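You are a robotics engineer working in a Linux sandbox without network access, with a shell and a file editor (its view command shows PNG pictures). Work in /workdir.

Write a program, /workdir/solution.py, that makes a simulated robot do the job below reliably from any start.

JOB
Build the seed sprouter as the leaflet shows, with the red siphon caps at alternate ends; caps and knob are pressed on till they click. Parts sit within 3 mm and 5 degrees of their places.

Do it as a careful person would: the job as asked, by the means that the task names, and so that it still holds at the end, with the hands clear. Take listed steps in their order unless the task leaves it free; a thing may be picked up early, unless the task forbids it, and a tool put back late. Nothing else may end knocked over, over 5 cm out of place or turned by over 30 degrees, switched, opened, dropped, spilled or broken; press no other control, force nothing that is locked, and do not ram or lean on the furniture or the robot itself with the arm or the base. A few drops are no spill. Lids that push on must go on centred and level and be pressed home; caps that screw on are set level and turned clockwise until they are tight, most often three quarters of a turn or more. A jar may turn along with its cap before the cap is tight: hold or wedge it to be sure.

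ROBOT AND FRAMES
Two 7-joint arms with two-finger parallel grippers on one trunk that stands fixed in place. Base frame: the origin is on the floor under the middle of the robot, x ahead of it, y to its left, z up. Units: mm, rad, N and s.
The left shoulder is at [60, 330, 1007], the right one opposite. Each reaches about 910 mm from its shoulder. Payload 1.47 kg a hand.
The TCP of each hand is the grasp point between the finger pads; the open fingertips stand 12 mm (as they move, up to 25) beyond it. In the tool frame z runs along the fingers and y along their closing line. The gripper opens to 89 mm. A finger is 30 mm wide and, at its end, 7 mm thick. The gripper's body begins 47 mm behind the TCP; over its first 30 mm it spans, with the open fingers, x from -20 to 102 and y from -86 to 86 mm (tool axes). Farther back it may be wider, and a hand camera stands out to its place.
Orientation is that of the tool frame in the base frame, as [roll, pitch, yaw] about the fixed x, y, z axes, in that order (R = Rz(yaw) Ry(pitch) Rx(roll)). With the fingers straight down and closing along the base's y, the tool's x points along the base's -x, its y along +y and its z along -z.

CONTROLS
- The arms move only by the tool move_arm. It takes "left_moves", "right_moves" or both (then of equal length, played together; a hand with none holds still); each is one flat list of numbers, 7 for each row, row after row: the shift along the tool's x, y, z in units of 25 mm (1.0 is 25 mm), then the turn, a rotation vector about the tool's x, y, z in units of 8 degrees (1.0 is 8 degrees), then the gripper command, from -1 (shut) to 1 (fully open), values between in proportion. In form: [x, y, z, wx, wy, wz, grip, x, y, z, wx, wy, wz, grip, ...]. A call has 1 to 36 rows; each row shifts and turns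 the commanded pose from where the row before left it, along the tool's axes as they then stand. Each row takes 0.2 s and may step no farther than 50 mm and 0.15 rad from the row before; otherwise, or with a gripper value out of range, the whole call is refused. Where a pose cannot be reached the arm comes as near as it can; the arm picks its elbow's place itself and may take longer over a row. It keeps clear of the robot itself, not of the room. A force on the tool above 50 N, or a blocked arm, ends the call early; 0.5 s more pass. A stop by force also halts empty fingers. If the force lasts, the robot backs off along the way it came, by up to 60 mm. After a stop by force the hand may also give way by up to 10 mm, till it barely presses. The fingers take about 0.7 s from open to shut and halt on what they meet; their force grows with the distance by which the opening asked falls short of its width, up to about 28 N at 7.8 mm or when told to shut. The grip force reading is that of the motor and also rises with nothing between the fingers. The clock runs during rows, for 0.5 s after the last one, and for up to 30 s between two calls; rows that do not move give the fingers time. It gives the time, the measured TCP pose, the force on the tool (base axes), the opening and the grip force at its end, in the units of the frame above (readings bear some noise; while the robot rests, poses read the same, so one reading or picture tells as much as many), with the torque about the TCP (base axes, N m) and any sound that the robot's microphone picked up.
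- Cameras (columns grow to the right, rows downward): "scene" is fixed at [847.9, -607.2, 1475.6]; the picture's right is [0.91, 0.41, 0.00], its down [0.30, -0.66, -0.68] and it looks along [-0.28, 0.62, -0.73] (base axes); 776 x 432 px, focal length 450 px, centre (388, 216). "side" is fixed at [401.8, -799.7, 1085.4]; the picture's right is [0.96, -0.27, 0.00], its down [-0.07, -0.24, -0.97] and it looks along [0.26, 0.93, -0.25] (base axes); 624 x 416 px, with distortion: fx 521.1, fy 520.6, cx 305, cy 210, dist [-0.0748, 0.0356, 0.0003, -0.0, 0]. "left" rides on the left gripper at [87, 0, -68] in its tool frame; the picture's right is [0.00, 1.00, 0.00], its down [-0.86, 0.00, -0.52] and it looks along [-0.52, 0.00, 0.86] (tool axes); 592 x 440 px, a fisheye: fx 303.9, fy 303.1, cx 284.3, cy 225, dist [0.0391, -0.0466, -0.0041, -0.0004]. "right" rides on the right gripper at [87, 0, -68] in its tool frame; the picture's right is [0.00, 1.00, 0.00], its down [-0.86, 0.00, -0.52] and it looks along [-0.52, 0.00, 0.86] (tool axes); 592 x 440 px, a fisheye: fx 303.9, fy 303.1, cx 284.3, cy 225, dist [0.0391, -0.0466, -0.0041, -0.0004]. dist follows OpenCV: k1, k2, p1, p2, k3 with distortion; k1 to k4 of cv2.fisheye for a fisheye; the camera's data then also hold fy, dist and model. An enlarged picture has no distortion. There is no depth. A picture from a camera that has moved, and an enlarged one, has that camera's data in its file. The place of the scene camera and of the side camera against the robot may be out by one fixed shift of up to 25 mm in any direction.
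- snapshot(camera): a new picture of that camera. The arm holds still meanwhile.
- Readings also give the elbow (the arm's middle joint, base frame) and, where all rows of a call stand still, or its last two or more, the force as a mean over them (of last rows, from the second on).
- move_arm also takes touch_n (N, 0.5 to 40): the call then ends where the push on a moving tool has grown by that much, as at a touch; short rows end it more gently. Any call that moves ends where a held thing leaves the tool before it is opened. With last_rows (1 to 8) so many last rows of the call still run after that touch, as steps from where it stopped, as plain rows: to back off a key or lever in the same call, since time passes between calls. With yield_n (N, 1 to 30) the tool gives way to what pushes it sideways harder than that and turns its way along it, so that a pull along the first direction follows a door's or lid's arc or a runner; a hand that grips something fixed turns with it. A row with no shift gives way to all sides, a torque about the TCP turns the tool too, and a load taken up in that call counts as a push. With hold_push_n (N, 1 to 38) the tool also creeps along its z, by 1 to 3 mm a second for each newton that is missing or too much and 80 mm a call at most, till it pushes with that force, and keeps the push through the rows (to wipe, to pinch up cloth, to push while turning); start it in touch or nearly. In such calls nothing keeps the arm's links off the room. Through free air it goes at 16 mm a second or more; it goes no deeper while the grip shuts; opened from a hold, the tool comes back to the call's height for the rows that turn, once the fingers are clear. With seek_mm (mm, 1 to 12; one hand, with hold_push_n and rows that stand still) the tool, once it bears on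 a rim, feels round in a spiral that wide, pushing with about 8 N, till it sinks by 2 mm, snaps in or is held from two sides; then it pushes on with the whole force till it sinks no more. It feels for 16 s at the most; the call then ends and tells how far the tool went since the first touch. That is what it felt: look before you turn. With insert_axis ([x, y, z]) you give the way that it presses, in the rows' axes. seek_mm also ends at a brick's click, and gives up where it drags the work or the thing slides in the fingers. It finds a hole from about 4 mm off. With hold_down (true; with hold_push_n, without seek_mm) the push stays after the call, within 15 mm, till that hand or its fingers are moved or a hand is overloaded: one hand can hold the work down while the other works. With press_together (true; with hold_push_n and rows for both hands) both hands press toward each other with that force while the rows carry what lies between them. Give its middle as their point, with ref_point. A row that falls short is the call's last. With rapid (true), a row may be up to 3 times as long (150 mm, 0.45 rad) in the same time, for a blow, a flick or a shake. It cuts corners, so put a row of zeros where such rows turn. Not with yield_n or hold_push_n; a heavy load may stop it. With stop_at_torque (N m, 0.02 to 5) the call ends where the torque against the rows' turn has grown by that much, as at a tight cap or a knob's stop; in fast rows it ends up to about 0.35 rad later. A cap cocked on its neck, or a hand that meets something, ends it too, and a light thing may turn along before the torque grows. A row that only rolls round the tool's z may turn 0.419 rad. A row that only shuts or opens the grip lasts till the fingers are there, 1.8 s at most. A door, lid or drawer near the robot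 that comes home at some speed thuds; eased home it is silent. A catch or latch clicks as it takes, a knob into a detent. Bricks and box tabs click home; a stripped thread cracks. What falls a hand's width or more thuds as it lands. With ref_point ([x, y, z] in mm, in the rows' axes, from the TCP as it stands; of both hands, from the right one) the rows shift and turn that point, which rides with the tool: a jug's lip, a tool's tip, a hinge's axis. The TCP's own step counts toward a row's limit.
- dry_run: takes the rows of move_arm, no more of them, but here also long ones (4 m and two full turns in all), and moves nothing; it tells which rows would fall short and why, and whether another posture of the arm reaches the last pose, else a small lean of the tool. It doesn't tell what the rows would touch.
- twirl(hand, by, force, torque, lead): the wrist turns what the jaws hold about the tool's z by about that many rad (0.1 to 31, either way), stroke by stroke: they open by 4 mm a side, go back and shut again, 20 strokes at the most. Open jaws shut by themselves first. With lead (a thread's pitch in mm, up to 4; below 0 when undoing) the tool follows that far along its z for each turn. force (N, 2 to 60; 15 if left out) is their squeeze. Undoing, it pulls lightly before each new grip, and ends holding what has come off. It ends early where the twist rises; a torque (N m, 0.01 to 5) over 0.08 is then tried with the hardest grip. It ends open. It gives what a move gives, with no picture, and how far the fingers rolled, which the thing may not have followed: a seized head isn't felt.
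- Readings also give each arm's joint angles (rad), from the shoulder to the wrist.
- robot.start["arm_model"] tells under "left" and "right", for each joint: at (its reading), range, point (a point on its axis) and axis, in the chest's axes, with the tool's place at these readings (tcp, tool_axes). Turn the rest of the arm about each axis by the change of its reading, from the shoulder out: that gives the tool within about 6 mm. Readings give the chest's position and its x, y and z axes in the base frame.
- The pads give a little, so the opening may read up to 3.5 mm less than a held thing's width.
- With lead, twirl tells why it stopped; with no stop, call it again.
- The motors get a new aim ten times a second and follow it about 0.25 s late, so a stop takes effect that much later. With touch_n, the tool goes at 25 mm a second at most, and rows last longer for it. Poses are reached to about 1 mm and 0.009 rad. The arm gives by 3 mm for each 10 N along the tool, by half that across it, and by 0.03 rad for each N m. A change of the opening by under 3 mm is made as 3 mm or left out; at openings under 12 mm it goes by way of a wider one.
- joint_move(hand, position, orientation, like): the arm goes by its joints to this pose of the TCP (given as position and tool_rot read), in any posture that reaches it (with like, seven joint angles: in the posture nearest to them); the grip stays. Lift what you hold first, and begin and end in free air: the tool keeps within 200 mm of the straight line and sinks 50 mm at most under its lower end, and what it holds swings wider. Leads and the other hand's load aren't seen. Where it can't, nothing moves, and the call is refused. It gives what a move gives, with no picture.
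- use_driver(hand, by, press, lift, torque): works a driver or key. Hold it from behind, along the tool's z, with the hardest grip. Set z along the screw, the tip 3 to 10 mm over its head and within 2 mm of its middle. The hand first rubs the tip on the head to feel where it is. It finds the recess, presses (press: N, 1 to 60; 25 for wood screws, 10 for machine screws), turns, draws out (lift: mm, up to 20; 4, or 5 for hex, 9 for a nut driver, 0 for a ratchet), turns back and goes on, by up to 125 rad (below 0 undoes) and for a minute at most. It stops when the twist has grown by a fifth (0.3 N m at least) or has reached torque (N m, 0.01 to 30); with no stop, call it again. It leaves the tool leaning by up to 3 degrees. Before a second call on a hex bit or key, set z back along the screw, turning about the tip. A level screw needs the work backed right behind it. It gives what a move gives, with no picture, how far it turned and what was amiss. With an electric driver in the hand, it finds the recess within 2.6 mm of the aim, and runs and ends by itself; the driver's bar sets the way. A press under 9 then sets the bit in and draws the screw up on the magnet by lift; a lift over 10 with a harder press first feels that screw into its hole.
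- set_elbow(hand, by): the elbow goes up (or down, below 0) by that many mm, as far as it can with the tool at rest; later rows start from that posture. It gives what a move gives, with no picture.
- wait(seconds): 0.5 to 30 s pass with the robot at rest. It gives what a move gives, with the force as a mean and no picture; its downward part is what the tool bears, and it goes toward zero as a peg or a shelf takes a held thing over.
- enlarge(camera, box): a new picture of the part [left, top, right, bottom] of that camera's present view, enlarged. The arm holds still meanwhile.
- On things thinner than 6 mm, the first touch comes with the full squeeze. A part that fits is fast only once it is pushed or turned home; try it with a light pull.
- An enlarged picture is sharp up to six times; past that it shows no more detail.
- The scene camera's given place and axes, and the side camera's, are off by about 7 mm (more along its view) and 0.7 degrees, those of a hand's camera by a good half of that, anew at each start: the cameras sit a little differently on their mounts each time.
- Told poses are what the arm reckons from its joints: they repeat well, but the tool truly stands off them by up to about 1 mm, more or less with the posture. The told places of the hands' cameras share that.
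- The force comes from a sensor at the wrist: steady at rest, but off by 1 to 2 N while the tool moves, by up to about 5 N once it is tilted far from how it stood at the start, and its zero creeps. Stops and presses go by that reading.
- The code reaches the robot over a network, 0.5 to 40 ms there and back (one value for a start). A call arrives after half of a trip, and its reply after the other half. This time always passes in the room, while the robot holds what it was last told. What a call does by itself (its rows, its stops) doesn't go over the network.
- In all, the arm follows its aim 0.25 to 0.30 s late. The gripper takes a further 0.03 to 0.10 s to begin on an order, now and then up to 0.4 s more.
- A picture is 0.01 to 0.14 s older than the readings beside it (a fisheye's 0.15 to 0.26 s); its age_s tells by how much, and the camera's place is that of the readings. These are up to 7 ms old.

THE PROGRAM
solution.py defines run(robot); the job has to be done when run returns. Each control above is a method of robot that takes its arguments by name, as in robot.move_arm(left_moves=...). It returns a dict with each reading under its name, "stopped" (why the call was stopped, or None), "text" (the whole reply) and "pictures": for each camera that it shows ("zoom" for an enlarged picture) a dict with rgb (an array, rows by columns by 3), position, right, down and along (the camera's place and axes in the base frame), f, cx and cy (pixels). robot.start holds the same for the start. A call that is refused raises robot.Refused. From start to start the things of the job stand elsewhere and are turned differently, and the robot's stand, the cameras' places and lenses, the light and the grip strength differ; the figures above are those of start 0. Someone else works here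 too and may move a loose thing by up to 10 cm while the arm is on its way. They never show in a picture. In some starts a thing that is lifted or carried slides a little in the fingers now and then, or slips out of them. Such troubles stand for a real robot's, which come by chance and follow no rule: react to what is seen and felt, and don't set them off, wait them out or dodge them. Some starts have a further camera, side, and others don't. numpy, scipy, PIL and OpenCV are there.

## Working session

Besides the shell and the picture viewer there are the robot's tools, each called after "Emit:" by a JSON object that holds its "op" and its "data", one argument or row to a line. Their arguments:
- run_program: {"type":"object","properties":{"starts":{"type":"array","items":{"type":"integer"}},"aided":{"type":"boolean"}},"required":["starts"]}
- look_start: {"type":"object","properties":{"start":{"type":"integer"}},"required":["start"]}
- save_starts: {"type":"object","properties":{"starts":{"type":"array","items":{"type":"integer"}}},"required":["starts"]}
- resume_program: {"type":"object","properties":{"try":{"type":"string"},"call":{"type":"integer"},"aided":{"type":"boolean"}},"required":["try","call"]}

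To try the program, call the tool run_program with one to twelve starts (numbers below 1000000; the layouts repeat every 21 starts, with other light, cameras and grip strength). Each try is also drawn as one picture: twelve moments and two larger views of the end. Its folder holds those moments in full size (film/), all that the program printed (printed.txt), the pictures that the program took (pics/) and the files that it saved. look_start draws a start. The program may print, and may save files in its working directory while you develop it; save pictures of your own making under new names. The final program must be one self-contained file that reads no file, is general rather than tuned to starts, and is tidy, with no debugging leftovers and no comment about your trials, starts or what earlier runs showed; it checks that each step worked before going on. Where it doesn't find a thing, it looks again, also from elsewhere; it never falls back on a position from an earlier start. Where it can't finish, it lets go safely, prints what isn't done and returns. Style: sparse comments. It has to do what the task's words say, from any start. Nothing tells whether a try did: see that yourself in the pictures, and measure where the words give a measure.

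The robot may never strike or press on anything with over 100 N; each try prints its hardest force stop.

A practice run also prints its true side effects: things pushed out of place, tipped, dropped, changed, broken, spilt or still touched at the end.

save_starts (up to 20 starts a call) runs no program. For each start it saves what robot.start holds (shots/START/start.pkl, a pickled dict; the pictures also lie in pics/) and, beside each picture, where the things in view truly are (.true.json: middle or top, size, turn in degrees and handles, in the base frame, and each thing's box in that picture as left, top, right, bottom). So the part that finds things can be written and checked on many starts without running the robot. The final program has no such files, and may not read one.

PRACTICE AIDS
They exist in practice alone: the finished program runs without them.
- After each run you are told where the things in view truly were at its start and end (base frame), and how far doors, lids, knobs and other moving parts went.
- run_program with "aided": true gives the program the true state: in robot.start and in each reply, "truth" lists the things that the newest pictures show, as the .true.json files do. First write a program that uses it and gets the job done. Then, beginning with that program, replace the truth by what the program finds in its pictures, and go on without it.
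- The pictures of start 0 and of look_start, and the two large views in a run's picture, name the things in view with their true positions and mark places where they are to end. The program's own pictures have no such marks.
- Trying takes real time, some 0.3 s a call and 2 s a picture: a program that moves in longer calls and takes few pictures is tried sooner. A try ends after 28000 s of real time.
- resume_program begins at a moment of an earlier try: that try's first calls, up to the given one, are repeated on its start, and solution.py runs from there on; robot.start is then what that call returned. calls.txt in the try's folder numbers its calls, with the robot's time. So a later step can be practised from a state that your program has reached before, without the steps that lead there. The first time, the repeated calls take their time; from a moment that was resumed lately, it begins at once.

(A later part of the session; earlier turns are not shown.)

```bash
cd /workdir; cat dev/e_arm.py; cat dev/f_plan.py
```

```text
# The arms.

ROW = np.r_[[25.0] * 3, [np.radians(8)] * 3]
WRIST, WRIST_OFFSET, UPPER_ARM, FOREARM = 247.0, 76.0, 297.7, 351.2
HOME_JOINTS = [0.0, -0.7, 0.0, 2.43, 0.0, 1.24, 0.0]


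def gaps(first, second):
    """The distance (at least) between each box of one list and each of another; below 0 where they overlap."""
    (A, p), (B, q) = (map(np.array, zip(*boxes)) for boxes in (first, second))
    R = np.einsum("nji,mjk->nmki", A[:, :3, :3], B[:, :3, :3])
    t = np.einsum("nji,nmj->nmi", A[:, :3, :3], B[:, :3, 3] - A[:, None, :3, 3])
    own = np.broadcast_to(np.eye(3), R.shape)
    crossed = np.cross(own[:, :, :, None], R[:, :, None]).reshape(*t.shape[:2], 9, 3)
    axes = np.concatenate([own, R, unit(crossed + 1e-6)], 2)
    apart = np.abs(axes @ t[..., None]) - np.abs(axes) @ p[:, None, :, None]
    return (apart - np.abs(axes @ R.swapaxes(2, 3)) @ q[..., None]).max((2, 3))


def between(A, B, step, turn=0.13):
    """Poses on the straight way from A to B, without A."""
    shift, w = B[:3, 3] - A[:3, 3], offset(A, B)[3:]
    count = int(np.ceil(max(np.linalg.norm(shift) / step, np.linalg.norm(w) / turn, 0.5)))
    return [pose(A[:3, 3] + shift * t, A[:3, :3] @ rot(w * t)) for t in np.arange(1, count + 1) / count]


class Arm:
    def __init__(self, robot, name):
        self.robot, self.name = robot, name
        self.side = 1 if name == "left" else -1
        start = robot.start
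        chest = pose(start["chest position"], np.array(start["chest axes"]).T)
        self.shoulder = apply(chest, start["arm_model"][name]["point"][0])
        self.home = pose(self.shoulder + (320, 0, 50), hand_down(180, 10))
        self.heard = ""
        self.read(start)
        self.aim, self.opening = self.tcp, OPEN
        self.lens = start["pictures"][name]
        self.mount = inv(self.tcp) @ camera_pose(self.lens)
        self.balance, self.calibrated = 1.0, False
        self.load, self.held = None, None
        self.ground, self.axis = None, None

    def read(self, reply):
        own = {key.split("_", 1)[1]: value for key, value in reply.items() if key.startswith(self.name + "_")}
        self.tcp = pose(own["position"], Rotation.from_euler("xyz", own["tool_rot"]).as_matrix())
        self.force, self.gap = np.array(own["contact_force"]), own["finger_gap"]
        self.skew = np.abs(np.subtract(own["joint angles"], HOME_JOINTS))
        self.stopped = reply["stopped"]
        self.heard += str(reply.get("heard") or "")
        if reply.get("heard"): note("HEARD", reply["heard"])  #dbg

    def twist(self, T):
        """The roll of the wrist, from where the camera points at the shoulder."""
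        x, y, _ = apply(inv(T), self.shoulder)
        return self.side * np.arctan2(y, x) % TURN

    def strain(self, T):
        """How near a pose is to the arm's limits: 0 is easy, 1 is out of reach."""
        x, y, z = apply(inv(T), self.shoulder)
        out, along = np.hypot(x, y) - WRIST_OFFSET, -z - WRIST
        stretch = np.clip(np.hypot(out, along), 200, UPPER_ARM + FOREARM - 1)
        bend = np.arctan2(out, along) - np.arccos((FOREARM ** 2 + stretch ** 2 - UPPER_ARM ** 2) / (2 * FOREARM * stretch))
        twist = np.degrees(self.twist(T))
        return max(ramp(stretch, 590, 640), ramp(stretch, 300, 240), ramp(bend, 0.85, 0.55), ramp(abs(twist - 170), 95, 148))

    def within_reach(self, T):
        """The pose itself, or the same one drawn in toward the shoulder until the arm can take it."""
        inward = unit((self.shoulder - T[:3, 3]) * (1, 1, 0))
        nearer = (shifted(T, inward * d) for d in range(0, 200, 8))
        return next((P for P in nearer if self.strain(P) < 0.97), T)

    def bulk(self, T):
        """Boxes round the hand behind its fingers, its camera, the wrist and the forearm."""
        parts = [((69, 0, -98), (49, 28, 52)), ((-5, 0, -115), (47, 60, 38)), ((0, 0, -225), (48, 48, 75))]
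        inward = unit(apply(inv(T), self.shoulder) * (1, 1, 0))
        wrist = apply(T, inward * WRIST_OFFSET - UP * WRIST)
        x, y, _ = self.shoulder - wrist
        forearm = flat(*wrist, np.arctan2(y, x)) @ pose((110, 0, 0)), np.array([160.0, 50, 50])
        return [forearm, *((T @ pose(c), np.array(half, float)) for c, half in parts)]

    def body(self, T, gap):
        return hand_boxes(T, gap)[1:] + self.bulk(T)

    def volume(self, T):
        gap = max(self.gap, self.opening)
        return self.body(T, gap) + (self.carried(T) or [jaws(T, gap)])

    def carried(self, T):
        return [self.load.shape.box(T @ self.held)] if self.load else []

    def sweep(self, A, B):
        """Poses from A to B that turn the way round which the wrist allows."""
        bearing = [np.arctan2(*(T[:3, 3] - self.shoulder)[1::-1]) for T in (A, B)]
        about = self.side * (self.twist(B) - self.twist(A)) + bearing[1] - bearing[0]
        about += wrap(yaw_of(B @ inv(A)) - about)
        rest = rotvec((rot(UP * about) @ A[:3, :3]).T @ B[:3, :3])
        shift = B[:3, 3] - A[:3, 3]
        count = int(max(np.linalg.norm(shift) / 34, (abs(about) + np.linalg.norm(rest)) / 0.12)) + 1
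        return [pose(A[:3, 3] + shift * t, rot(UP * about * t) @ A[:3, :3] @ rot(rest * t))
                for t in np.arange(1, count + 1) / count]

    def rows(self, way):
        grip = 2 * self.opening / OPEN - 1
        rows = [np.r_[offset(A, B) / ROW, grip] for A, B in zip([self.aim, *way], way)]
        return [{self.name + "_moves": np.concatenate(rows[i:i + 36]).tolist()} for i in range(0, len(rows), 36)]

    def follow(self, poses, step=45.0, rest=2, **options):
        """Moves through the poses; tells whether something stopped the hand."""
        way = [self.aim]
        for T in poses:
            way += between(way[-1], T, step)
        for rows in self.rows(way[1:] + way[-1:] * rest):
            self.read(self.robot.move_arm(**rows, **options))
            if self.stopped:
                break
        self.aim = way[-1]
        if self.stopped:
            passed = [T for A, B in zip(way, way[1:] + way[-1:]) for T in between(A, B, step / 12, 0.02)]
            self.aim = min(passed, key=lambda T: np.linalg.norm(T[:3, 3] - self.tcp[:3, 3]))
        miss = offset(self.aim, self.tcp)
        note("move", self.name, way[-1][:3, 3], miss * DEG, self.force, self.gap, (self.stopped or "")[:70], options)  #dbg
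        if np.linalg.norm(miss[:3]) > 9 + 1.3 * np.linalg.norm(self.force) or np.linalg.norm(miss[3:]) > 0.08:
            note("STRAYED")  #dbg
            self.aim = self.tcp
            if not self.stopped:
                raise Trouble(f"the {self.name} arm fell short")
        return bool(self.stopped)

    def unwind(self):
        """Goes home by the joints, into the posture from which the arm reaches best."""
        angles = Rotation.from_matrix(self.home[:3, :3]).as_euler("xyz").tolist()
        self.read(self.robot.joint_move(hand=self.name, position=self.home[:3, 3].tolist(), orientation=angles,
                                        like=HOME_JOINTS))
        self.aim = self.tcp if self.stopped else self.home
        note("unwind", self.name, offset(self.home, self.tcp) * DEG, self.skew, self.stopped)  #dbg

    def shift(self, v, **options):
        return self.follow([shifted(self.aim, v)], **options)

    def lower(self, distance, force=3.0, step=2.0):
        return self.shift(-UP * distance, step=step, rest=1, touch_n=force)

    def align(self, T, tolerance=0.5, step=15.0):
        """Goes to a pose close by, and corrects what the joints fall short of it."""
        for _ in range(3):
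            miss = offset(self.tcp, T)
            if np.linalg.norm(miss[:3] * (1, 1, 0.5)) < tolerance and np.linalg.norm(miss[3:]) < 0.012:
                return
            if self.follow([self.aim @ nudge(miss)], step=step):
                raise Trouble("the hand met something")

    def press(self, limit, done):
        """Presses down by steps, giving way sideways, until done() or the force is at its limit; then eases off."""
        rest, start = self.force, self.aim
        inward = unit(self.shoulder[:2] - start[:2, 3])
        step = np.clip(limit / 8, 1, 2.5)
        for _ in range(25):
            push = self.force - rest
            if done() or push[2] > limit:
                break
            self.shift(np.r_[push[:2] / 3.5 + 0.12 * step * inward * (push[2] > 2), -step], rest=1)
        reached = done()
        self.follow([at_height(start, self.tcp[2, 3])], step=4.0)
        return reached or done()

    def grip(self, opening):
        self.opening = opening
        self.follow([], rest=3)

    def holds(self, shape):
        return -min(2.0, shape.width / 2) < self.gap - shape.width < 1.5

    def view(self, picture, T):
        hand = hand_boxes(T, self.gap) + self.carried(T)
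        return View(picture, T @ self.mount, hand, self.balance)

    def picture(self, points=None, margin=0.0):
        """A picture from the hand's camera; enlarged to the points, with a margin in mm, if any are given."""
        if points is None:
            return self.robot.snapshot(camera=self.name)["pictures"][self.name]
        whole = self.view(self.lens, self.tcp)
        size = np.array(whole.rgb.shape[1::-1])
        uv = np.clip(whole.project(points), 0, size)
        half = np.ptp(uv, axis=0).max() / 2 + margin * self.lens["f"] / np.linalg.norm(points - whole.eye, axis=1).mean()
        half = int(np.clip(half, 38, size[1] / 2))
        u, v = np.clip((uv.min(0) + uv.max(0)) / 2, half, size - half).astype(int).tolist()
        return self.robot.enlarge(camera=self.name, box=[u - half, v - half, u + half, v + half])["pictures"]["zoom"]

    def look(self, points=None, margin=0.0):
        return self.view(self.picture(points, margin), self.tcp)

    def calibrate(self):
        """Finds how the camera sits on its mount from the outline of the open fingers, and its colour cast."""
        picture = self.picture(apply(self.tcp, FINGERS.start), 8)
        self.balance = white_balance(self.picture()["rgb"])
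        fit = Fit([View(picture, self.mount, (), self.balance)], FINGERS, np.eye(4), spread(8, 8, 0.4, 0.4), (12, 8, 5, 3, 1.5, 1))
        note("fingers", self.name, fit.score, offset(np.eye(4), fit.pose) * DEG)  #dbg
        if fit.score < 0.55:
            return False
        self.mount = inv(fit.pose) @ self.mount
        return True


# What stands where, and how the hands get to it.

ORDER = [TRAY, DIVIDER, CAP] * 3 + [TANK, LID, KNOB]
REGRASP = 1.3


class Part:
    def __init__(self, shape, T):
        self.shape, self.pose = shape, T
        self.known = False

    @property
    def centre(self):
        return apply(self.pose, self.shape.middle)

    @property
    def toppled(self):
        return self.shape is not self.shape.kind


def tool_on(grip, lean):
    """The tool's pose in a part's frame; a leaning hand holds a small part near the low corner of its pads."""
    x, y, z, yaw, room, _ = grip
    R = hand_down(yaw, lean)
    along = -np.sign(lean) * min(room, abs(lean))
    z += (PAD - abs(along)) * np.sin(np.radians(abs(lean)))
    return pose((x, y, z) - R @ (along, 0, TIP), R)


def tool_round(centre, height, yaw, lean):
    """The tool's pose that pinches the middle of a small part, at a height over the ground, from any side."""
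    R, sin, cos = hand_down(yaw, lean), np.sin(np.radians(abs(lean))), np.cos(np.radians(lean))
    along = np.clip(PAD - (height - 1 - 3 * cos) / (sin + 1e-6), 0, 10)
    depth = (height - 1 - (PAD - along) * sin) / cos
    return pose(centre - R @ (-np.sign(lean) * along, 0, TIP - depth), R)


def lowest_tip(T):
    return apply(T, [(-PAD, 0, TIP), (PAD, 0, TIP)])[:, 2].min()


class Scene:
    def __init__(self):
        self.board = None
        self.loose = []
        self.holders, self.cloth = [], np.zeros((0, 2))
        self.stack, self.top = [], None
        self.divided, self.lean = False, np.zeros(2)
        self.failed = []

    @property
    def ground(self):
        return self.board[2, 3] + BOARD.height

    def without(self, *parts):
        rest = copy.copy(self)
        rest.loose = [part for part in self.loose if part not in parts]
        return rest

    def stack_height(self):
        """How far the underside of the stack's top part is above the board."""
        return sum(shape.height - FOOT for shape in self.stack[:-1])

    def skyline(self):
        """A height that nothing on the board reaches."""
        return -np.inf if self.board is None else self.ground + self.stack_height() + BASIN.height

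    def stack_box(self, depth=0.0):
        top = self.stack[-1].height + (PIN_TOP - LID.height) * (self.stack[-1] is LID) - depth
        below = self.stack_height()
        return self.top @ pose((0, 0, (top - below) / 2)), np.array([68, 48, (top + below) / 2])

    def stack_boxes(self):
        if not self.stack:
            return []
        shape = self.stack[-1]
        if shape is LID:
            return [self.stack_box(PIN_TOP - LID.height + 4)]
        divider = [DIVIDER.box(raised(self.top, FLOOR))] * self.divided
        return [self.stack_box(shape.height), *walls(shape, self.top), *divider]

    def loose_boxes(self, but=None):
        carriers = [self.carrier(part) for part in [*self.loose, but] if part]
        return [box for part in self.loose if part is not but
                for box in (walls(part.shape, part.pose) if part in carriers else [part.shape.box(part.pose)])]

    def carrier(self, part):
        """The loose container, or the lid, that a small part lies in or on."""
        return next((other for other in self.loose if part.shape.half[0] < 20 < other.shape.half[0]
                     and (np.abs(apply(inv(other.pose), part.centre)) < other.shape.half)[:2].all()), None)

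    def over_board(self, T, margin=0.0):
        return (np.abs(apply(inv(self.board), T[:3, 3])[:2]) < BOARD.half[:2] - margin).all()

    def on_board(self, part):
        return self.over_board(part.pose) and abs(part.pose[2, 3] - self.ground) < 6 and not self.carrier(part)

    def off_cloth(self, part):
        """The direction away from cloth that a cap or knob lies against; zero where there is none."""
        apart = part.centre[:2] - self.cloth
        distance = np.linalg.norm(apart, axis=1)
        return unit(np.r_[apart[distance < 40].sum(0), 0]) * (part.shape.round and (distance < 22).any())

    def astray(self, part):
        """Whether a part is a divider that stands outside the holders."""
        return part.shape is DIVIDER and all(np.linalg.norm((part.pose - T)[:2, 3]) > 10 for T, _ in self.holders)

    def surfaces(self):
        """The board and the table under it."""
        return [BOARD.box(self.board), (self.board @ pose((250, 0, -50)), np.array([430.0, 900, 50]))]

    def room(self):
        """The leaflet behind the board, and the space beyond the board's ends."""
        leaflet = self.board @ pose((280, 0, 135), rot((0, np.radians(35), 0))), np.array([15.0, 200, 175])
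        ends = [(self.board @ pose((0, y, 300)), np.array([500.0, 50, 400])) for y in (-700, 680)]
        return [leaflet, *ends]

    def obstacles(self, but=None):
        return self.room() + self.stack_boxes() + self.loose_boxes(but)

    def effort(self, arm, T, gap, rise, obstacles):
        """How awkward it is to come down to a tool pose; infinite where it can't be done."""
        strain = max(arm.strain(T), arm.strain(raised(T, rise)))
        if strain >= 1 or gaps(arm.bulk(T), self.surfaces() + self.holders).min() < 5:
            return np.inf
        height = lowest_tip(T) - self.ground
        room = gaps(arm.body(T, gap), obstacles + self.holders * int(height < 8) + self.surfaces()[:int(height < -5)]).min()
        if room < 1 or gaps([jaws(T, gap)], obstacles).min() < 0:
            return np.inf
        cloth = (self.cloth - apply(T, UP * TIP)[:2]) @ rot(UP * yaw_of(T @ pose(R=hand_down(0))))[:2, :2]
        snag = (np.abs(cloth + (5, 0)) < (PAD + 9, gap / 2 + 10)).all(1).sum() / 25
        again = sum(np.linalg.norm((F - T)[:2, 3]) < 70 and np.abs(F - T)[:3, :3].max() < 0.2 for F in self.failed)
        climb = (at_height(T, z) for z in np.arange(T[2, 3] + rise, self.skyline() + 60, 25))
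        hemmed_in = any(gaps(arm.body(arm.within_reach(P), gap), obstacles).min() < 3 for P in climb if arm.strain(P) > 0.97)
        return strain ** 2 + 2 * ramp(room, 12, 0) ** 2 + 0.02 * abs(arm.twist(T) - 3) + snag + 0.6 * again + 2 * hemmed_in

    def plan(self, part, targets, arms):
        """The effort of the easiest way to bring a part to one of the targets, and the way: arm, grasp and both poses."""
        shape, obstacles = part.shape, self.obstacles(part)
        best = np.inf, None
        for lean, arm, grip in itertools.product(shape.leans, arms, shape.grips):
            G = tool_on(grip, lean)
            cost = shape.leans[lean] + grip[-1]
            choice = []
            for poses, rise in (([part.pose], 45), (targets or [part.pose], 50)):
                if cost < best[0]:
                    poses = [T @ S for T in poses for S in shape.turns]
                    costs = [self.effort(arm, T @ G, shape.opening, rise, obstacles) for T in poses]
                    cost += min(costs)
                    choice.append(poses[np.argmin(costs)])
            if cost < best[0]:
                best = cost, (arm, G, *choice)
        return best

    def route(self, arm, B):
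        """The lowest way to B on which the hand and its load stay in reach and clear of things."""
        A = arm.aim
        obstacles = self.obstacles(arm.load) + self.holders + [(raised(T, -8), half) for T, half in self.surfaces()]

        def room(T):
            return gaps(arm.volume(T), obstacles).min() if arm.strain(T) < 1 else -np.inf

        def lowest(T, floor):
            heights = floor + np.arange(0, 300, 10)
            return next((z for z in heights if room(arm.within_reach(at_height(T, z))) > 18), floor)

        straight = [A, *arm.sweep(A, B)]
        ends = min(room(A), room(B))
        best = min(0.5, ends - 1), None
        for rise in (0, None, 40, 100, 170, 240):
            way = straight[1:]
            if rise is not None:
                heights = [lowest(T, rise + (min(A[2, 3], B[2, 3]) if arm.load else T[2, 3])) for T in straight[1:-1]]
                heights = maximum_filter1d([A[2, 3], *heights, B[2, 3]], 3)
                climb, descent = ([(T, z) for z in np.arange(T[2, 3] + 40, top - 20, 40)]
                                  for T, top in ((A, heights[0]), (B, heights[-1])))
                way = [arm.within_reach(at_height(T, z)) for T, z in [*climb, *zip(straight, heights), *descent[::-1]]] + [B]
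            steps = [(P, Q) for P, Q in zip([A, *way], way) if np.abs(P - Q).max() > 1e-6]
            way = [Q for _, Q in steps]
            least = min((room(T) for P, Q in steps for T in between(P, Q, 18)), default=ends)
            if least >= min(12, ends - 1):
                return way
            best = max(best, (least, way), key=lambda option: option[0])
        if not best[1]:
            self.failed.append(B)
            raise Trouble("there is no clear way for the hand")
        return best[1]

    def free_places(self, shape, yaws, but=None):
        """Poses all over the board, with the distance from each to the fixed things and to every loose part."""
        places = [at_height(self.board @ flat(x, y, 0, yaw), self.ground) for yaw in yaws
                  for y in np.arange(-330, 331, 10) for x in np.arange(-145, 140, 5 if shape in CONTAINERS else 10)]
        extent = np.abs(np.array([inv(self.board)[:3, :3] @ T[:3, :3] for T in places])) @ shape.half
        inside = np.abs(apply(inv(self.board), [T[:3, 3] for T in places]))[:, 0] + extent[:, 0] < BOARD.half[0] - 4
        places = [T for T, ok in zip(places, inside) if ok]
        boxes = [shape.box(T) for T in places]
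        fixed = gaps(boxes, self.room() + self.holders + ([self.stack_box()] if self.stack else [])).min(1)
        return places, fixed, {part: gaps(boxes, [part.shape.box(part.pose)])[:, 0] for part in self.loose if part is not but}

    def seats(self, shape):
        """The poses in which a part belongs on the stack. A tray goes on the one below end for end."""
        below = self.stack[-1]
        if shape is CAP:
            return [self.top @ flat(*POST[:2], FLOOR - 0.6)]
        if shape in (DIVIDER, KNOB):
            return [self.top @ flat(0, 0, FLOOR if shape is DIVIDER else LID.height)]
        return [self.top @ S @ flat(0, 0, below.height - FOOT, np.pi) for S in below.turns]

    def nearest(self, shape):
        parts = [part for part in self.loose if part.shape.kind is shape]
        return sorted(parts, key=lambda part: 0 if self.carrier(part) else np.linalg.norm((part.pose - self.top)[:2, 3]))

    def rehearse(self, site, gone, arms):
        """The effort of the whole build at a site."""
        trial = self.without(*gone)
        trial.stack, trial.top = [BASIN], site
        total = 0
        for shape in ORDER:
            for part in trial.nearest(shape)[:1]:
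                total += min(trial.plan(part, trial.seats(shape), arms)[0], 3)
                trial.loose.remove(part)
            if shape in STACKED:
                trial.top, trial.stack = trial.seats(shape)[0], [*trial.stack, shape]
        return total

    def building_site(self, basin, arms):
        """A place for the basin that both arms reach, and the small parts that are in its way."""
        places, fixed, apart = self.free_places(BASIN, np.radians([90, 60, 120, 0]), basin)
        xy = np.array([T[:2, 3] for T in places])
        reach = np.max([np.linalg.norm(xy - arm.shoulder[:2], axis=1) for arm in arms], 0)
        cost = (np.maximum(reach - 620, 0) / 70) ** 3 + 0.5 * np.abs([T[0, 0] for T in places]) + 5 * ramp(fixed, 40, 15)
        near = {part: gap < (45 if part.shape is KNOB else 32) for part, gap in apart.items() if part.shape.round}
        for part, gap in apart.items():
            if part in near:
                cost += np.where(near[part], 1.2, 0.3 * ramp(gap, 70, 30))
            else:
                cost += 3 * ramp(gap, 35, 10) + 100 * (gap < 10)
        options = []
        for i in cheapest(cost, xy, 5):
            in_way = [part for part in near if near[part][i]]
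            options.append((cost[i] + 0.5 * self.rehearse(places[i], [basin, *in_way], arms), places[i], in_way))
        return min(options, key=lambda option: option[0])[1:]

    def resting_places(self, part, arms, count=3, keep_off=()):
        """Free places on the board where a part can be put down and taken up again, the handiest first."""
        shape = part.shape
        places, fixed, apart = self.free_places(shape, np.arange(0, TURN / len(shape.turns) - 0.01, TURN / 8), part)
        xy = np.array([T[:2, 3] for T in places])
        reach = np.min([np.linalg.norm(xy - arm.shoulder[:2], axis=1) for arm in arms], 0)
        gap = np.min([fixed, *apart.values()], 0)
        cost = ramp(reach, 570, 720) * 3 + 3 * ramp(gap, 45, 10) + np.linalg.norm(xy - part.pose[:2, 3], axis=1) / 300
        cost += 3 * ramp(BOARD.half[0] - np.abs(apply(inv(self.board), [T[:3, 3] for T in places])[:, 0]), 60, 15)
        for box in [*keep_off, *([self.stack_box()] if self.stack else [])]:
            cost += 5 * ramp(gaps([shape.box(T) for T in places], [box])[:, 0], 70, 30)
        cost[gap < 8] = np.inf
        return [places[i] for i in cheapest(cost, np.c_[xy, [40 * yaw_of(T) for T in places]], count)]

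    def handier_places(self, part, targets, arms, effort):
        """Places from which a part is brought to the targets with much less than the given effort."""
        places = self.resting_places(part, arms, 14)
        costs = [self.without(part).plan(Part(part.shape, T), targets, arms)[0] for T in places]
        return [T for T, cost in zip(places, costs) if cost < min(effort - REGRASP, min(costs) + 0.6)]

    def tipping(self, part, arms):
        """An arm and the tool's poses to take up a toppled cap or knob and to set it down turned toward upright."""
        shape, obstacles, centre = part.shape, self.obstacles(part), part.centre
        inverted = len(shape.turns) > 1
        places = [T[:3, 3] + shape.middle for T in self.without(part).resting_places(Part(shape.kind, part.pose), arms, 8)]
        best = 8, None
        for arm, (first, last) in itertools.product(arms, ((47, -28), (-28, 47))):
            yaws = range(0, 360, 15) if inverted else [np.degrees(yaw_of(part.pose)) + 180 * (first < last)]
            takes = [tool_round(centre, shape.half[2], yaw, first) for yaw in yaws]
            costs = [self.effort(arm, A, shape.opening, 45, obstacles) for A in takes]
            A = takes[np.argmin(costs)]
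            for place, yaw in itertools.product(places if min(costs) < best[0] else [], range(0, 360, 30)):
                B = pose(place, hand_down(yaw, last)) @ pose(-apply(inv(A), centre))
                B = raised(B, max(0, self.ground - lowest_tip(B)))
                ends = [B, tool_round(place, shape.half[0], yaw, first)] if inverted else [B]
                cost = min(costs) + sum(self.effort(arm, T, shape.opening, 45, obstacles) for T in ends)
                if cost < best[0]:
                    best = cost, (arm, A, B)
        return best[1]

    def slides(self, part):
        """The shortest ways, as lists of shifts, on which a part can slide over the board to the places round it."""
        in_way = self.obstacles(part) + self.holders
        apart = gaps([part.shape.box(part.pose)], in_way)
        found = []
        for guide in (part.pose, in_way[np.argmin(apart)][0]):
            axes = rot(UP * yaw_of(guide))[:, :2] * 10
            ways, cells = {(0, 0): [np.zeros(3)]}, [(0, 0)]
            for i, j in cells:
                for cell in ((i + 1, j), (i - 1, j), (i, j + 1), (i, j - 1)):
                    T = shifted(part.pose, axes @ cell)
                    if cell not in ways and len(ways[i, j]) < 17 and self.over_board(T, min(25, 7 * len(ways[i, j]))):
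                        if (gaps([part.shape.box(T)], in_way) > np.minimum(apart, 4) - 1).all():
                            ways[cell] = [*ways[i, j], axes @ cell]
                            cells.append(cell)
            found += [ways[i, j] for i, j in cells[1:] if i % 2 == j % 2 == 0]
        return sorted(found, key=len)

    def dragging(self, part, targets, arms):
        """An arm, its pose with the fingertips on a part, and the shifts that bring the part to where it can be taken."""
        shape, rest = part.shape, self.without(part)
        obstacles = self.obstacles(part)
        spots = np.array([(0, 0), *itertools.product((-1, 1), repeat=2)]) * (3 if shape.round else 0.7 * shape.half[:2])
        hands = [(arm, tool_on((*apply(part.pose, (x, y, shape.height)), yaw, PAD, 0), lean), cost + 1.5 * (x != 0))
                 for arm in arms for x, y in spots for yaw in range(0, 360, 30) for lean, cost in LEANS.items()]
        hands = [(arm, T, cost + self.effort(arm, T, 0, 45, obstacles)) for arm, T, cost in hands]
        hands.sort(key=lambda hand: hand[2])
        best = np.inf, None
        for way in self.slides(part):
            there = len(way) / 5
            if there < best[0]:
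                there += rest.plan(Part(shape, shifted(part.pose, way[-1])), targets, arms)[0]
            for arm, T, cost in hands:
                if there + cost / 3 < best[0]:
                    cost += max(self.effort(arm, shifted(T, v), 0, 45, obstacles) for v in way[2::2])
                    best = min(best, (there + cost / 3, (arm, T, way)), key=lambda option: option[0])
        return best[1]

    def meeting(self, giver, taker):
        """The tools' poses in which one hand takes by its faces a divider that the other holds by its edges."""
        obstacles = self.obstacles(giver.load) + self.surfaces()
        held = giver.held @ FLAT_DIVIDER.frame @ pose(DIVIDER.middle)
        ways = [held @ pose(R=np.diag(signs)) @ pose(-DIVIDER.middle) for signs in ((1, 1, 1), (-1, 1, -1), (1, -1, -1), (-1, -1, 1))]
        grasps = [(D, tool_on(grip, lean), lean) for D in ways for grip in DIVIDER.grips[1:] for lean in (0, -16, 16)]
        best = np.inf, None
        for x, y, z, yaw in itertools.product((590, 650), range(-200, 201, 100), range(100, 301, 50), (150, 180, 210)):
            A = pose((x, y, self.ground + z), hand_down(yaw) @ rot((-giver.side * np.pi / 4, 0, 0)))
            for D, G, lean in grasps:
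                B = A @ D @ G
                poses = [(arm, T @ pose(-UP * back)) for arm, T in ((giver, A), (taker, B)) for back in (0, 50)]
                strain = max(arm.strain(T) for arm, T in poses)
                cost = strain + z / 400 + abs(y) / 1000 + abs(yaw - 180) / 300 + abs(lean) / 50
                if cost < best[0] and strain < 0.9 and B[2, 2] < 0:
                    hands = giver.body(A, 40), taker.body(B, 20)
                    if gaps(*hands).min() > 3 and gaps(hands[0] + hands[1], obstacles).min() > 25:
                        best = cost, (A, D, G)
        if not best[1]:
            raise Trouble("the hands can't meet")
        return best[1]


def cheapest(cost, where, count):
    """The indices of the lowest costs at places that lie apart."""
    cost, best = cost.copy(), []
    while len(best) < count and cost.min() < np.inf:
        best.append(np.argmin(cost))
        cost[np.linalg.norm(where - where[best[-1]], axis=1) < 28] = np.inf
    return best
```

```bash
cd /workdir; grep -n -i "tamped\|TROUBLE\|touch divider" runs/066_start234/notes.txt | head -40; echo; grep -n "TROUBLE\|RETRY\|SLID" runs/066_start235/notes.txt
```

```text
85:79 touch divider [0.4 0.2 -1.5] [0.0 0.1 0.6]
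139:120 TROUBLE the seed tray is not where it was seen
169:150 TROUBLE the left hand was stopped on its way
235:209 touch divider [-0.0 0.4 1.3] [-0.2 0.2 0.5]
241:213 tamped -22 2 -1.65 [-0.1 -0.1 0.2]
245:216 tamped 22 2 29.03 [0.5 -0.1 0.7]
249:219 tamped 22 14 -8.27 [0.0 -0.1 -0.2]
253:222 tamped -22 2 -8.17 [0.1 -0.2 0.0]
257:225 tamped 22 2 -7.67 [-0.1 -0.1 -0.2]
263:230 TROUBLE the divider did not stay in its place
296:264 TROUBLE the divider can't be set down as it is held
332:301 TROUBLE the divider can't be set down as it is held
368:338 TROUBLE the divider can't be set down as it is held
429:398 touch divider [-0.1 0.2 -2.5] [-0.3 0.0 0.4]
524:472 touch divider [0.7 0.6 -1.2] [-0.4 -0.6 0.3]
624:550 TROUBLE the left hand was stopped on its way

79:73 TROUBLE the left hand was stopped on its way
108:102 TROUBLE the left hand was stopped on its way
224:198 TROUBLE the seed tray is not where it was seen
255:228 SLID
267:238 RETRY
271:241 TROUBLE the stack is not where it was seen
506:434 SLID
```

```bash
cd /workdir; sed -n 222,300p runs/066_start234/notes.txt | cut -c1-260
```

```text
199 move right [727.1 -188.4 824.0] [1.1 -5.5 -0.1 0.2 0.3 -0.5] [0.0 -0.1 -0.1] 15.00  {}
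200 move right [727.1 -188.4 794.0] [0.8 -5.8 0.4 0.2 0.3 -0.5] [-0.1 0.2 -0.2] 15.00  {touch_n: 6}
201 move right [727.1 -188.4 794.0] [0.8 -5.8 0.4 0.2 0.3 -0.5] [0.0 0.1 -0.1] 2.80  {}
201 gripped 2.80 [0.0 0.1 -0.1] [-0.2 -0.1 0.3 -0.2 -0.2 0.2]
202 move right [727.1 -188.4 819.0] [0.5 -5.9 -0.4 0.2 0.3 -0.5] [-0.1 0.0 -0.4] 2.80  {}
203 move right [574.6 113.7 917.6] [-2.7 -3.6 -1.1 0.4 0.4 -0.4] [0.0 -0.1 -0.3] 2.80  {}
204 stack seed tray 0.67 145 [578.7 113.6 823.9] [0.1 0.4 -0.3 -0.2 0.1 0.2] <38>
205 load divider 0.46 38.71 42 2.80 [0.6 0.1 0.1 0.1 -0.6 -0.0] <39>
205 load divider 0.50 40.37 39 2.80 [0.4 0.1 0.5 0.1 -0.6 0.0] <40>
206 move right [574.2 113.7 917.3] [-3.0 -3.4 -1.3 0.4 0.3 -0.7] [-0.2 -0.2 -0.2] 2.80  {}
207 move right [577.3 110.3 916.4] [-3.3 -3.1 -1.2 0.6 0.6 -0.3] [0.1 0.2 -0.2] 2.80  {}
208 move right [577.3 110.3 902.4] [-3.1 -3.2 -1.7 0.6 0.6 -0.3] [0.0 -0.2 -0.2] 2.80  {touch_n: 5}
209 move right [577.3 110.3 861.4] [-3.1 -3.7 -0.5 0.6 0.5 -0.3] [-0.2 0.2 0.5] 2.80 stopped in row 27 (right hand): the force on the tool changed by as mu {touch_n: 4}
209 touch divider [-0.0 0.4 1.3] [-0.2 0.2 0.5]
209 pressed divider True [-0.0 0.4 1.3] [-0.2 0.2 0.5]
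210 move right [577.3 110.3 870.6] [-3.1 -3.7 -0.6 0.6 0.5 -0.3] [0.0 0.1 -0.2] 14.70  {}
211 move right [577.3 110.3 918.6] [-3.5 -3.0 -0.6 0.6 0.6 -0.3] [-0.2 0.2 -0.2] 14.70  {}
212 move right [600.5 121.9 918.6] [-2.9 -2.8 -0.3 0.4 0.4 -0.7] [-0.1 -0.2 -0.1] 14.70  {}
213 move right [600.5 121.9 874.2] [-3.2 -3.2 -0.4 0.4 0.3 -0.7] [-0.1 -0.1 0.2] 14.70 stopped in row 22 (right hand): the force on the tool changed by as mu {touch_n: 2}
213 tamped -22 2 -1.65 [-0.1 -0.1 0.2]
214 move right [600.5 121.9 918.6] [-3.9 -2.4 -1.0 0.4 0.4 -0.7] [-0.2 0.0 -0.3] 14.70  {}
215 move right [556.9 122.4 918.6] [-4.3 -2.4 0.1 0.4 0.4 -0.7] [-0.1 0.2 -0.2] 14.70  {}
216 move right [556.9 122.4 874.2] [-3.6 -2.6 -0.5 0.4 0.4 -0.7] [0.5 -0.1 0.7] 14.70 stopped in row 6 (right hand): the force on the tool changed by as muc {touch_n: 2}
216 tamped 22 2 29.03 [0.5 -0.1 0.7]
217 move right [556.9 122.4 918.6] [-4.0 -2.5 -0.3 0.4 0.4 -0.7] [-0.3 -0.1 -0.2] 14.70  {}
218 move right [557.0 122.4 918.6] [-4.1 -2.5 -0.4 0.4 0.4 -0.7] [-0.3 -0.1 -0.1] 14.70  {}
219 move right [557.0 122.4 874.2] [-4.5 -2.3 -0.5 0.4 0.4 -0.7] [0.0 -0.1 -0.2] 14.70  {touch_n: 14}
219 tamped 22 14 -8.27 [0.0 -0.1 -0.2]
220 move right [557.0 122.4 918.6] [-4.6 -2.1 -0.5 0.4 0.4 -0.7] [0.1 -0.1 -0.4] 14.70  {}
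221 move right [601.6 122.9 918.6] [-4.5 -1.7 -0.9 0.4 0.4 -0.7] [0.1 -0.3 -0.2] 14.70  {}
222 move right [601.6 122.9 874.2] [-5.1 -2.3 -0.6 0.4 0.4 -0.7] [0.1 -0.2 0.0] 14.70  {touch_n: 2}
222 tamped -22 2 -8.17 [0.1 -0.2 0.0]
223 move right [601.6 122.9 918.6] [-5.3 -1.8 -1.3 0.4 0.4 -0.7] [-0.1 -0.1 -0.2] 14.70  {}
224 move right [558.3 123.0 918.6] [-4.5 -0.8 -1.1 0.4 0.4 -0.7] [0.1 -0.3 -0.3] 14.70  {}
225 move right [558.3 123.0 874.2] [-5.0 -1.4 -1.1 0.4 0.4 -0.7] [-0.1 -0.1 -0.2] 14.70  {touch_n: 2}
225 tamped 22 2 -7.67 [-0.1 -0.1 -0.2]
226 move right [558.3 123.0 918.6] [-5.5 -0.7 -1.3 0.4 0.4 -0.7] [-0.1 -0.2 -0.4] 14.70  {}
227 move right [558.3 123.0 938.6] [-6.0 -0.3 -1.8 0.4 0.4 -0.7] [0.0 0.0 -0.6] 14.70  {}
228 check divider 0.07 52 [-0.7 -0.0 0.0 -0.0 0.0 -0.2] <41>
229 move right [558.3 123.0 998.6] [-5.8 -0.3 -1.6 0.4 0.4 -0.7] [0.0 -0.3 -0.4] 14.70  {}
230 check divider 0.06 55 [0.7 -0.0 0.0 -0.0 -0.3 -0.1] <42>
230 TROUBLE the divider did not stay in its place
231 move right [558.3 123.0 1038.6] [-6.4 -0.3 -1.7 0.4 0.4 -0.7] [0.0 0.0 -0.6] 14.70  {}
232 move right [520.1 -204.2 1028.1] [-3.4 0.0 -0.2 0.5 0.3 -0.3] [-0.2 0.0 -0.3] 88.90  {}
234 move right [620.8 -84.7 1028.1] [-3.6 -1.5 -2.2 0.5 0.4 -0.3] [-0.3 -0.1 -0.5] 88.90  {}
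236 move right [379.8 -330.0 1057.1] [-2.0 1.2 3.4 0.6 0.6 -0.7] [0.0 -0.3 0.0] 88.90  {}
237 unwind right [0.3 0.3 0.7 0.0 -0.0 -0.3] [0.0 0.0 0.0 0.0 0.0 0.0 0.0] None
238 move left [521.5 50.6 1028.6] [0.7 -0.8 0.4 0.1 -0.4 -0.1] [0.0 -0.1 0.0] 88.90  {}
240 move left [522.4 210.6 1028.6] [0.1 -1.4 0.8 0.1 -0.3 -0.1] [0.2 0.1 -0.2] 88.90  {}
242 move left [633.1 330.0 1028.6] [-0.4 -1.3 1.0 -0.0 -0.0 -0.1] [-0.2 -0.2 -0.3] 88.90  {}
244 move left [523.9 470.6 1028.6] [-0.3 -0.6 1.0 0.1 -0.0 -0.1] [0.1 0.0 -0.3] 88.90  {}
246 move left [634.6 579.9 1028.6] [-0.1 -1.0 1.4 -0.0 -0.0 -0.1] [-0.1 0.1 -0.3] 88.90  {}
247 find_stack 0.43 [578.0 113.9 823.4]
247 fallen ((0.20 [575.2 93.9 831.8]) (0.54 [576.2 100.5 845.2]) (0.14 [581.5 102.6 850.2]) (0.18 [570.5 91.4 843.7]))
247 survey [672.7 132.3 740.1] ((knob [555.0 -165.0 757.0] 0.77) (seed tray [740.0 462.0 755.0] 0.62) (lid [735.0 -25.0 758.0] 0.60) (divider [576.0 100.0 845.0] 0.54) (water tank [605.0 531.0 754.0] 0.52) (siphon cap [644.0 -127.0 757.0] 0.52) (siphon cap [52
248 move left [380.0 330.0 1057.1] [0.3 -1.6 -0.2 -0.1 -0.0 -0.1] [0.2 -0.1 -0.2] 88.90  {}
249 move right [681.3 -24.7 879.2] [0.4 0.1 0.1 0.0 -0.3 0.2] [-0.2 -0.2 -0.2] 88.90  {}
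250 on lid 0.29
251 move right [379.8 -330.0 1057.1] [-0.4 -0.4 0.4 -0.1 0.2 0.0] [0.1 -0.2 -0.1] 88.90  {}
252 move left [590.2 100.1 973.0] [0.5 -1.2 -0.1 -0.0 -0.1 -0.0] [-0.1 -0.1 0.6] 88.90  {}
253 refit divider 1 0.83 24 [577.2 100.7 845.3] [0.0 -0.9 0.5 0.1 1.1 0.1] <43>
254 move left [587.2 123.3 964.5] [1.1 -1.3 -0.1 0.1 -0.0 0.2] [-0.1 -0.2 0.6] 88.90  {}
255 refit divider 1 0.64 34 [577.5 100.9 844.9] [0.1 -0.4 -0.3 -0.1 0.3 -0.0] <44>
255 take divider left 27.52 [563.7 98.4 878.7]
256 move left [587.2 123.3 964.5] [1.1 -1.3 -0.1 0.1 -0.0 0.2] [0.1 -0.1 0.4] 36.40  {}
257 move left [563.7 98.4 908.7] [0.4 -1.2 -0.1 -0.3 -0.3 -0.0] [0.1 0.0 0.7] 36.40  {}
258 refit divider 1 0.85 22 [577.7 100.9 845.2] [-0.0 -0.1 0.4 -0.2 0.0 0.1] <45>
259 move left [563.6 97.1 909.0] [0.1 -1.6 0.0 0.0 -0.0 0.2] [0.0 -0.2 0.2] 36.40  {}
260 move left [563.6 97.1 887.0] [0.8 -1.6 -0.1 0.0 -0.0 0.2] [0.3 0.0 0.5] 36.40  {touch_n: 6}
261 move left [563.6 97.1 869.0] [0.6 -1.3 -0.9 0.1 -0.0 0.2] [0.8 -0.5 1.0] 36.40  {touch_n: 3}
262 move left [563.6 97.1 866.5] [0.2 -0.8 -2.5 0.1 -0.0 0.2] [0.4 -0.3 4.1] 36.40  {}
263 move left [563.6 97.1 866.5] [0.5 -1.5 -1.2 0.2 -0.0 0.2] [0.1 -0.4 3.3] 24.10  {}
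263 gripped 24.10 [0.1 -0.4 3.3] [5.8 -0.3 10.1 0.5 0.2 0.2]
264 move left [563.6 97.1 881.5] [0.6 -1.5 -0.7 0.2 -0.0 0.2] [0.3 -0.4 0.3] 24.10  {}
264 TROUBLE the divider can't be set down as it is held
265 move left [563.6 97.1 921.5] [0.2 -0.9 -0.3 0.2 -0.0 0.2] [0.2 -0.3 0.2] 24.10  {}
266 move left [563.6 97.1 776.8] [0.5 -0.9 -0.2 0.1 0.1 0.2] [0.8 -0.5 1.4] 24.10 stopped in row 29 (left hand): the force on the tool changed by as muc {touch_n: 3.00}
267 move left [563.6 97.1 867.6] [0.5 -1.0 -0.2 0.1 0.1 0.2] [0.6 -0.1 0.8] 35.70  {}
268 move left [563.6 97.1 902.6] [0.5 -1.0 -0.1 0.1 0.1 0.2] [0.3 -0.2 0.3] 35.70  {}
```

```bash
cd /workdir; sed -n 236,310p runs/066_start235/notes.txt | cut -c1-260; cat /tmp/v.py
```

```text
215 fallen ((0.57 [578.5 102.0 790.6]))
215 survey [674.7 170.4 740.2] ((knob [651.0 -155.0 755.0] 0.70) (lid [700.0 7.0 758.0] 0.61) (seed tray [775.0 583.0 755.0] 0.56) (seed tray [710.0 358.0 756.0] 0.56) (siphon cap [581.0 -118.0 756.0] 0.55) (siphon cap [552.0 -55.0 756.0] 0.53) (water tank [60
216 move left [710.7 370.3 919.4] [1.1 1.3 -0.2 -0.2 -0.0 -0.3] [0.6 -0.1 0.3] 88.30  {}
217 refit seed tray 0 0.74 160 [710.9 357.7 756.3] [1.1 -0.5 -0.1 0.0 -0.4 0.0] <39>
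217 post -0.80
218 move left [624.8 131.9 930.3] [1.2 0.9 -0.6 -0.1 0.1 0.1] [0.5 -0.3 0.4] 88.30  {}
219 stack seed tray 0.74 138 [578.9 99.5 791.3] [2.2 0.5 0.2 0.2 0.0 -0.3] <40>
219 take seed tray left 0.13 [681.4 404.6 802.4]
220 move left [624.8 131.9 930.3] [1.1 0.9 -0.5 -0.1 0.1 0.1] [0.5 -0.3 0.4] 18.20  {}
221 move left [681.4 404.6 832.4] [-1.0 0.7 0.1 0.0 -0.2 0.2] [0.6 0.0 0.1] 18.20  {}
222 refit seed tray 0 0.67 129 [710.7 357.7 755.9] [0.1 0.0 -0.4 -0.3 0.1 -0.0] <41>
223 move left [682.2 405.1 832.3] [-1.1 0.5 0.1 -0.2 -0.1 -0.2] [0.5 0.0 0.4] 18.20  {}
224 move left [682.2 405.1 802.3] [-0.7 0.7 0.2 -0.1 -0.2 -0.2] [0.1 -0.6 0.2] 18.20  {touch_n: 6}
225 move left [682.2 405.1 802.3] [-0.7 0.7 0.2 -0.2 -0.1 -0.1] [0.1 -0.7 0.4] 2.90  {}
225 gripped 2.90 [0.1 -0.7 0.4] [0.3 -0.1 0.1 -0.2 0.2 -0.3]
226 move left [682.2 405.1 817.3] [-0.9 0.9 0.1 -0.1 -0.2 -0.2] [0.2 -0.1 -0.8] 2.90  {}
227 move left [625.4 129.2 900.4] [0.5 0.9 -0.4 0.2 0.1 -0.2] [0.5 -0.3 -0.4] 2.90  {}
228 load seed tray 0.33 51.84 96 2.90 [-1.1 -0.2 0.3 0.9 0.9 0.1] <42>
228 load seed tray 0.70 138.02 97 2.90 [-1.7 -0.1 5.3 0.5 -7.5 0.0] <43>
228 SLID
229 move left [625.5 130.6 905.8] [0.3 1.0 -0.6 0.1 0.2 -0.1] [1.0 -0.2 -0.1] 2.90  {}
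230 move left [626.6 130.8 905.1] [0.2 1.3 -0.1 0.1 -0.0 0.2] [0.6 -0.7 -0.1] 2.90  {}
231 move left [626.6 130.8 885.1] [0.6 1.0 0.1 0.1 -0.0 0.1] [1.0 -0.5 0.1] 2.90  {touch_n: 5}
232 move left [626.6 130.8 868.1] [0.5 0.4 0.0 0.1 0.3 0.1] [0.6 -0.5 1.1] 2.90 stopped in row 7 (left hand): the force on the tool changed by as much {touch_n: 4}
232 touch seed tray [0.7 -0.3 4.5] [0.6 -0.5 1.1]
233 move left [626.6 130.8 879.3] [0.8 0.6 -0.8 0.1 0.3 0.1] [0.4 -0.9 2.6] 2.90  {}
234 move left [626.5 130.7 878.3] [0.7 0.2 -1.6 0.1 0.4 0.1] [1.5 -1.1 3.3] 2.90  {}
235 move left [626.7 130.5 877.3] [0.6 0.8 -2.5 0.1 0.4 0.1] [0.8 -0.9 4.2] 3.20  {}
236 move left [626.6 130.5 876.3] [0.4 0.5 -3.0 0.1 0.5 0.1] [0.8 -0.6 5.1] 3.20  {}
237 move left [626.6 130.5 875.3] [0.5 0.4 -3.8 0.1 0.5 0.1] [1.4 -0.4 6.5] 3.20  {}
238 move left [626.6 130.8 879.1] [0.5 1.3 -0.9 0.1 0.3 0.1] [1.0 0.0 2.9] 3.20  {}
238 RETRY
239 move left [626.6 130.8 905.8] [-0.0 1.3 0.2 0.2 0.2 0.1] [0.5 -0.4 0.0] 2.90  {}
240 move left [625.5 130.6 905.8] [0.1 1.1 0.4 0.1 -0.0 0.2] [0.9 -0.4 0.2] 2.90  {}
241 stack seed tray 0.00 0 [578.9 99.5 790.9] [0.0 0.0 -0.4 0.0 -0.0 -0.0] <44>
241 TROUBLE the stack is not where it was seen
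242 move left [625.5 130.6 945.8] [0.1 1.0 0.4 0.1 -0.0 0.2] [0.7 -0.2 -0.3] 2.90  {}
243 move left [676.4 381.5 832.6] [0.3 1.4 0.5 -0.1 -0.0 -0.2] [0.7 -0.5 -0.2] 2.90  {}
244 move left [676.4 381.5 775.5] [0.2 1.8 -0.0 -0.1 -0.0 -0.2] [1.0 -0.4 0.8] 2.90 stopped in row 14 (left hand): the force on the tool changed by as muc {touch_n: 3.00}
245 move left [676.4 381.5 807.8] [0.2 1.7 -0.0 -0.1 -0.0 -0.2] [1.0 -0.5 0.5] 17.90  {}
246 move left [676.4 381.5 842.8] [0.5 1.7 0.1 -0.1 -0.0 -0.2] [0.9 -0.7 0.6] 17.90  {}
247 move left [380.1 330.1 1057.0] [-1.8 -0.4 -0.2 -0.2 -0.0 -0.0] [0.9 -0.4 0.5] 17.90  {}
248 move right [526.6 -171.3 1033.3] [-1.6 -4.2 2.9 0.4 -0.1 -0.1] [-0.2 0.2 0.2] 89.00  {}
250 move right [626.6 -51.4 1033.3] [-1.6 -4.9 2.0 0.4 -0.1 -0.1] [-0.1 0.4 0.0] 89.00  {}
252 move right [379.9 -329.9 1057.0] [0.8 -3.3 4.9 0.3 0.1 -0.4] [-0.1 0.5 0.3] 89.00  {}
253 move left [524.9 90.6 1027.4] [-1.4 -0.1 -1.2 -0.2 -0.1 -0.0] [1.4 -0.8 0.2] 89.00  {}
255 move left [525.0 250.6 1027.4] [-1.1 -0.7 -1.1 -0.2 -0.1 -0.0] [1.2 -0.6 0.2] 89.00  {}
257 move left [635.1 370.6 1027.4] [-1.5 -0.3 -1.1 -0.2 -0.2 -0.0] [1.8 -0.5 0.5] 89.00  {}
259 move left [525.2 510.6 1027.4] [-2.6 0.1 -0.7 -0.0 -0.0 -0.1] [1.6 -0.5 0.3] 89.00  {}
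261 move left [635.2 620.6 1027.4] [-1.8 -0.4 -1.0 -0.0 -0.1 -0.1] [1.2 -0.4 0.1] 89.00  {}
262 find_stack 0.53 [552.1 79.1 790.8]
262 fallen ((0.59 [552.2 78.6 790.2]))
262 survey [674.7 170.4 740.2] ((knob [651.0 -156.0 754.0] 0.72) (lid [700.0 7.0 757.0] 0.62) (seed tray [775.0 584.0 755.0] 0.57) (siphon cap [581.0 -119.0 756.0] 0.56) (seed tray [627.0 351.0 757.0] 0.56) (water tank [601.0 581.0 756.0] 0.51) (siphon cap [55
263 move left [615.6 352.0 919.7] [-2.5 0.2 -0.5 -0.2 -0.1 -0.2] [-0.2 -0.4 0.1] 89.00  {}
264 refit seed tray 0 0.75 160 [627.6 350.4 756.1] [-0.2 -0.2 -0.6 -0.1 -0.6 -0.0] <45>
264 post 0.55
265 move left [542.7 145.0 930.5] [-1.6 -0.0 -0.8 -0.2 0.1 0.1] [0.2 0.0 0.4] 89.00  {}
266 stack seed tray 0.77 162 [551.5 78.4 791.0] [0.7 -0.7 -0.4 -0.2 0.1 -0.1] <46>
266 take seed tray left 0.06 [627.5 416.8 802.4]
267 move left [542.7 145.0 930.5] [-1.6 -0.1 -0.8 -0.2 0.1 0.1] [0.3 0.1 0.5] 18.20  {}
268 move left [627.5 416.8 832.4] [-2.4 0.6 -0.6 0.1 -0.0 -0.1] [0.0 0.0 0.4] 18.20  {}
269 refit seed tray 0 0.64 153 [628.0 350.2 756.0] [-0.2 -0.5 -0.1 -0.2 -0.1 0.1] <47>
270 move left [630.2 417.2 831.8] [-2.1 0.2 -0.7 -0.4 0.1 -0.0] [0.3 -0.4 0.2] 18.20  {}
271 move left [630.2 417.2 801.8] [-2.1 0.4 -0.2 -0.4 0.1 -0.0] [0.1 -0.3 0.3] 18.20  {touch_n: 6}
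272 move left [630.2 417.2 801.8] [-2.0 0.4 -0.1 -0.2 0.1 -0.0] [0.0 -0.4 0.4] 2.90  {}
272 gripped 2.90 [0.0 -0.4 0.4] [0.4 -0.2 0.5 -0.4 0.1 0.0]
273 move left [630.2 417.2 816.8] [-2.4 0.5 -0.5 -0.2 0.1 -0.0] [0.1 -0.1 0.0] 2.90  {}
274 move left [542.7 144.3 899.6] [-2.2 -0.1 -0.8 0.0 0.0 0.1] [0.3 -0.4 -0.3] 2.90  {}
275 load seed tray 0.61 147.67 123 2.90 [-0.0 -0.1 0.1 0.5 0.1 0.1] <48>
275 load seed tray 0.61 150.12 124 2.90 [-0.5 0.1 1.2 -0.0 0.2 -0.0] <49>
276 move left [542.7 144.3 899.8] [-1.2 -0.2 -0.8 -0.0 0.0 0.1] [0.1 -0.4 -0.5] 2.90  {}
277 move left [544.0 144.3 898.9] [-1.2 0.3 -0.6 -0.1 0.1 0.1] [0.2 -0.2 -0.7] 2.90  {}
278 move left [544.0 144.3 878.9] [-1.9 0.1 -0.8 -0.2 0.1 0.1] [0.0 -0.2 -0.1] 2.90  {touch_n: 5}
279 move left [544.6 144.7 879.0] [-1.6 0.3 -0.4 -0.2 0.1 0.2] [0.2 -0.4 0.0] 2.90  {}
280 move left [544.6 144.7 862.0] [-1.4 0.4 0.0 -0.2 0.3 0.2] [0.1 -0.7 1.1] 2.90 stopped in row 10 (left hand): the force on the tool changed by as muc {touch_n: 4}
exec(open('/workdir/dev/t.py').read())
L=load(sys.argv[1]); ims=[]
for i in map(int,sys.argv[2:]):
    ims.append(drawfit(L,i,500))
show(ims,3)
```

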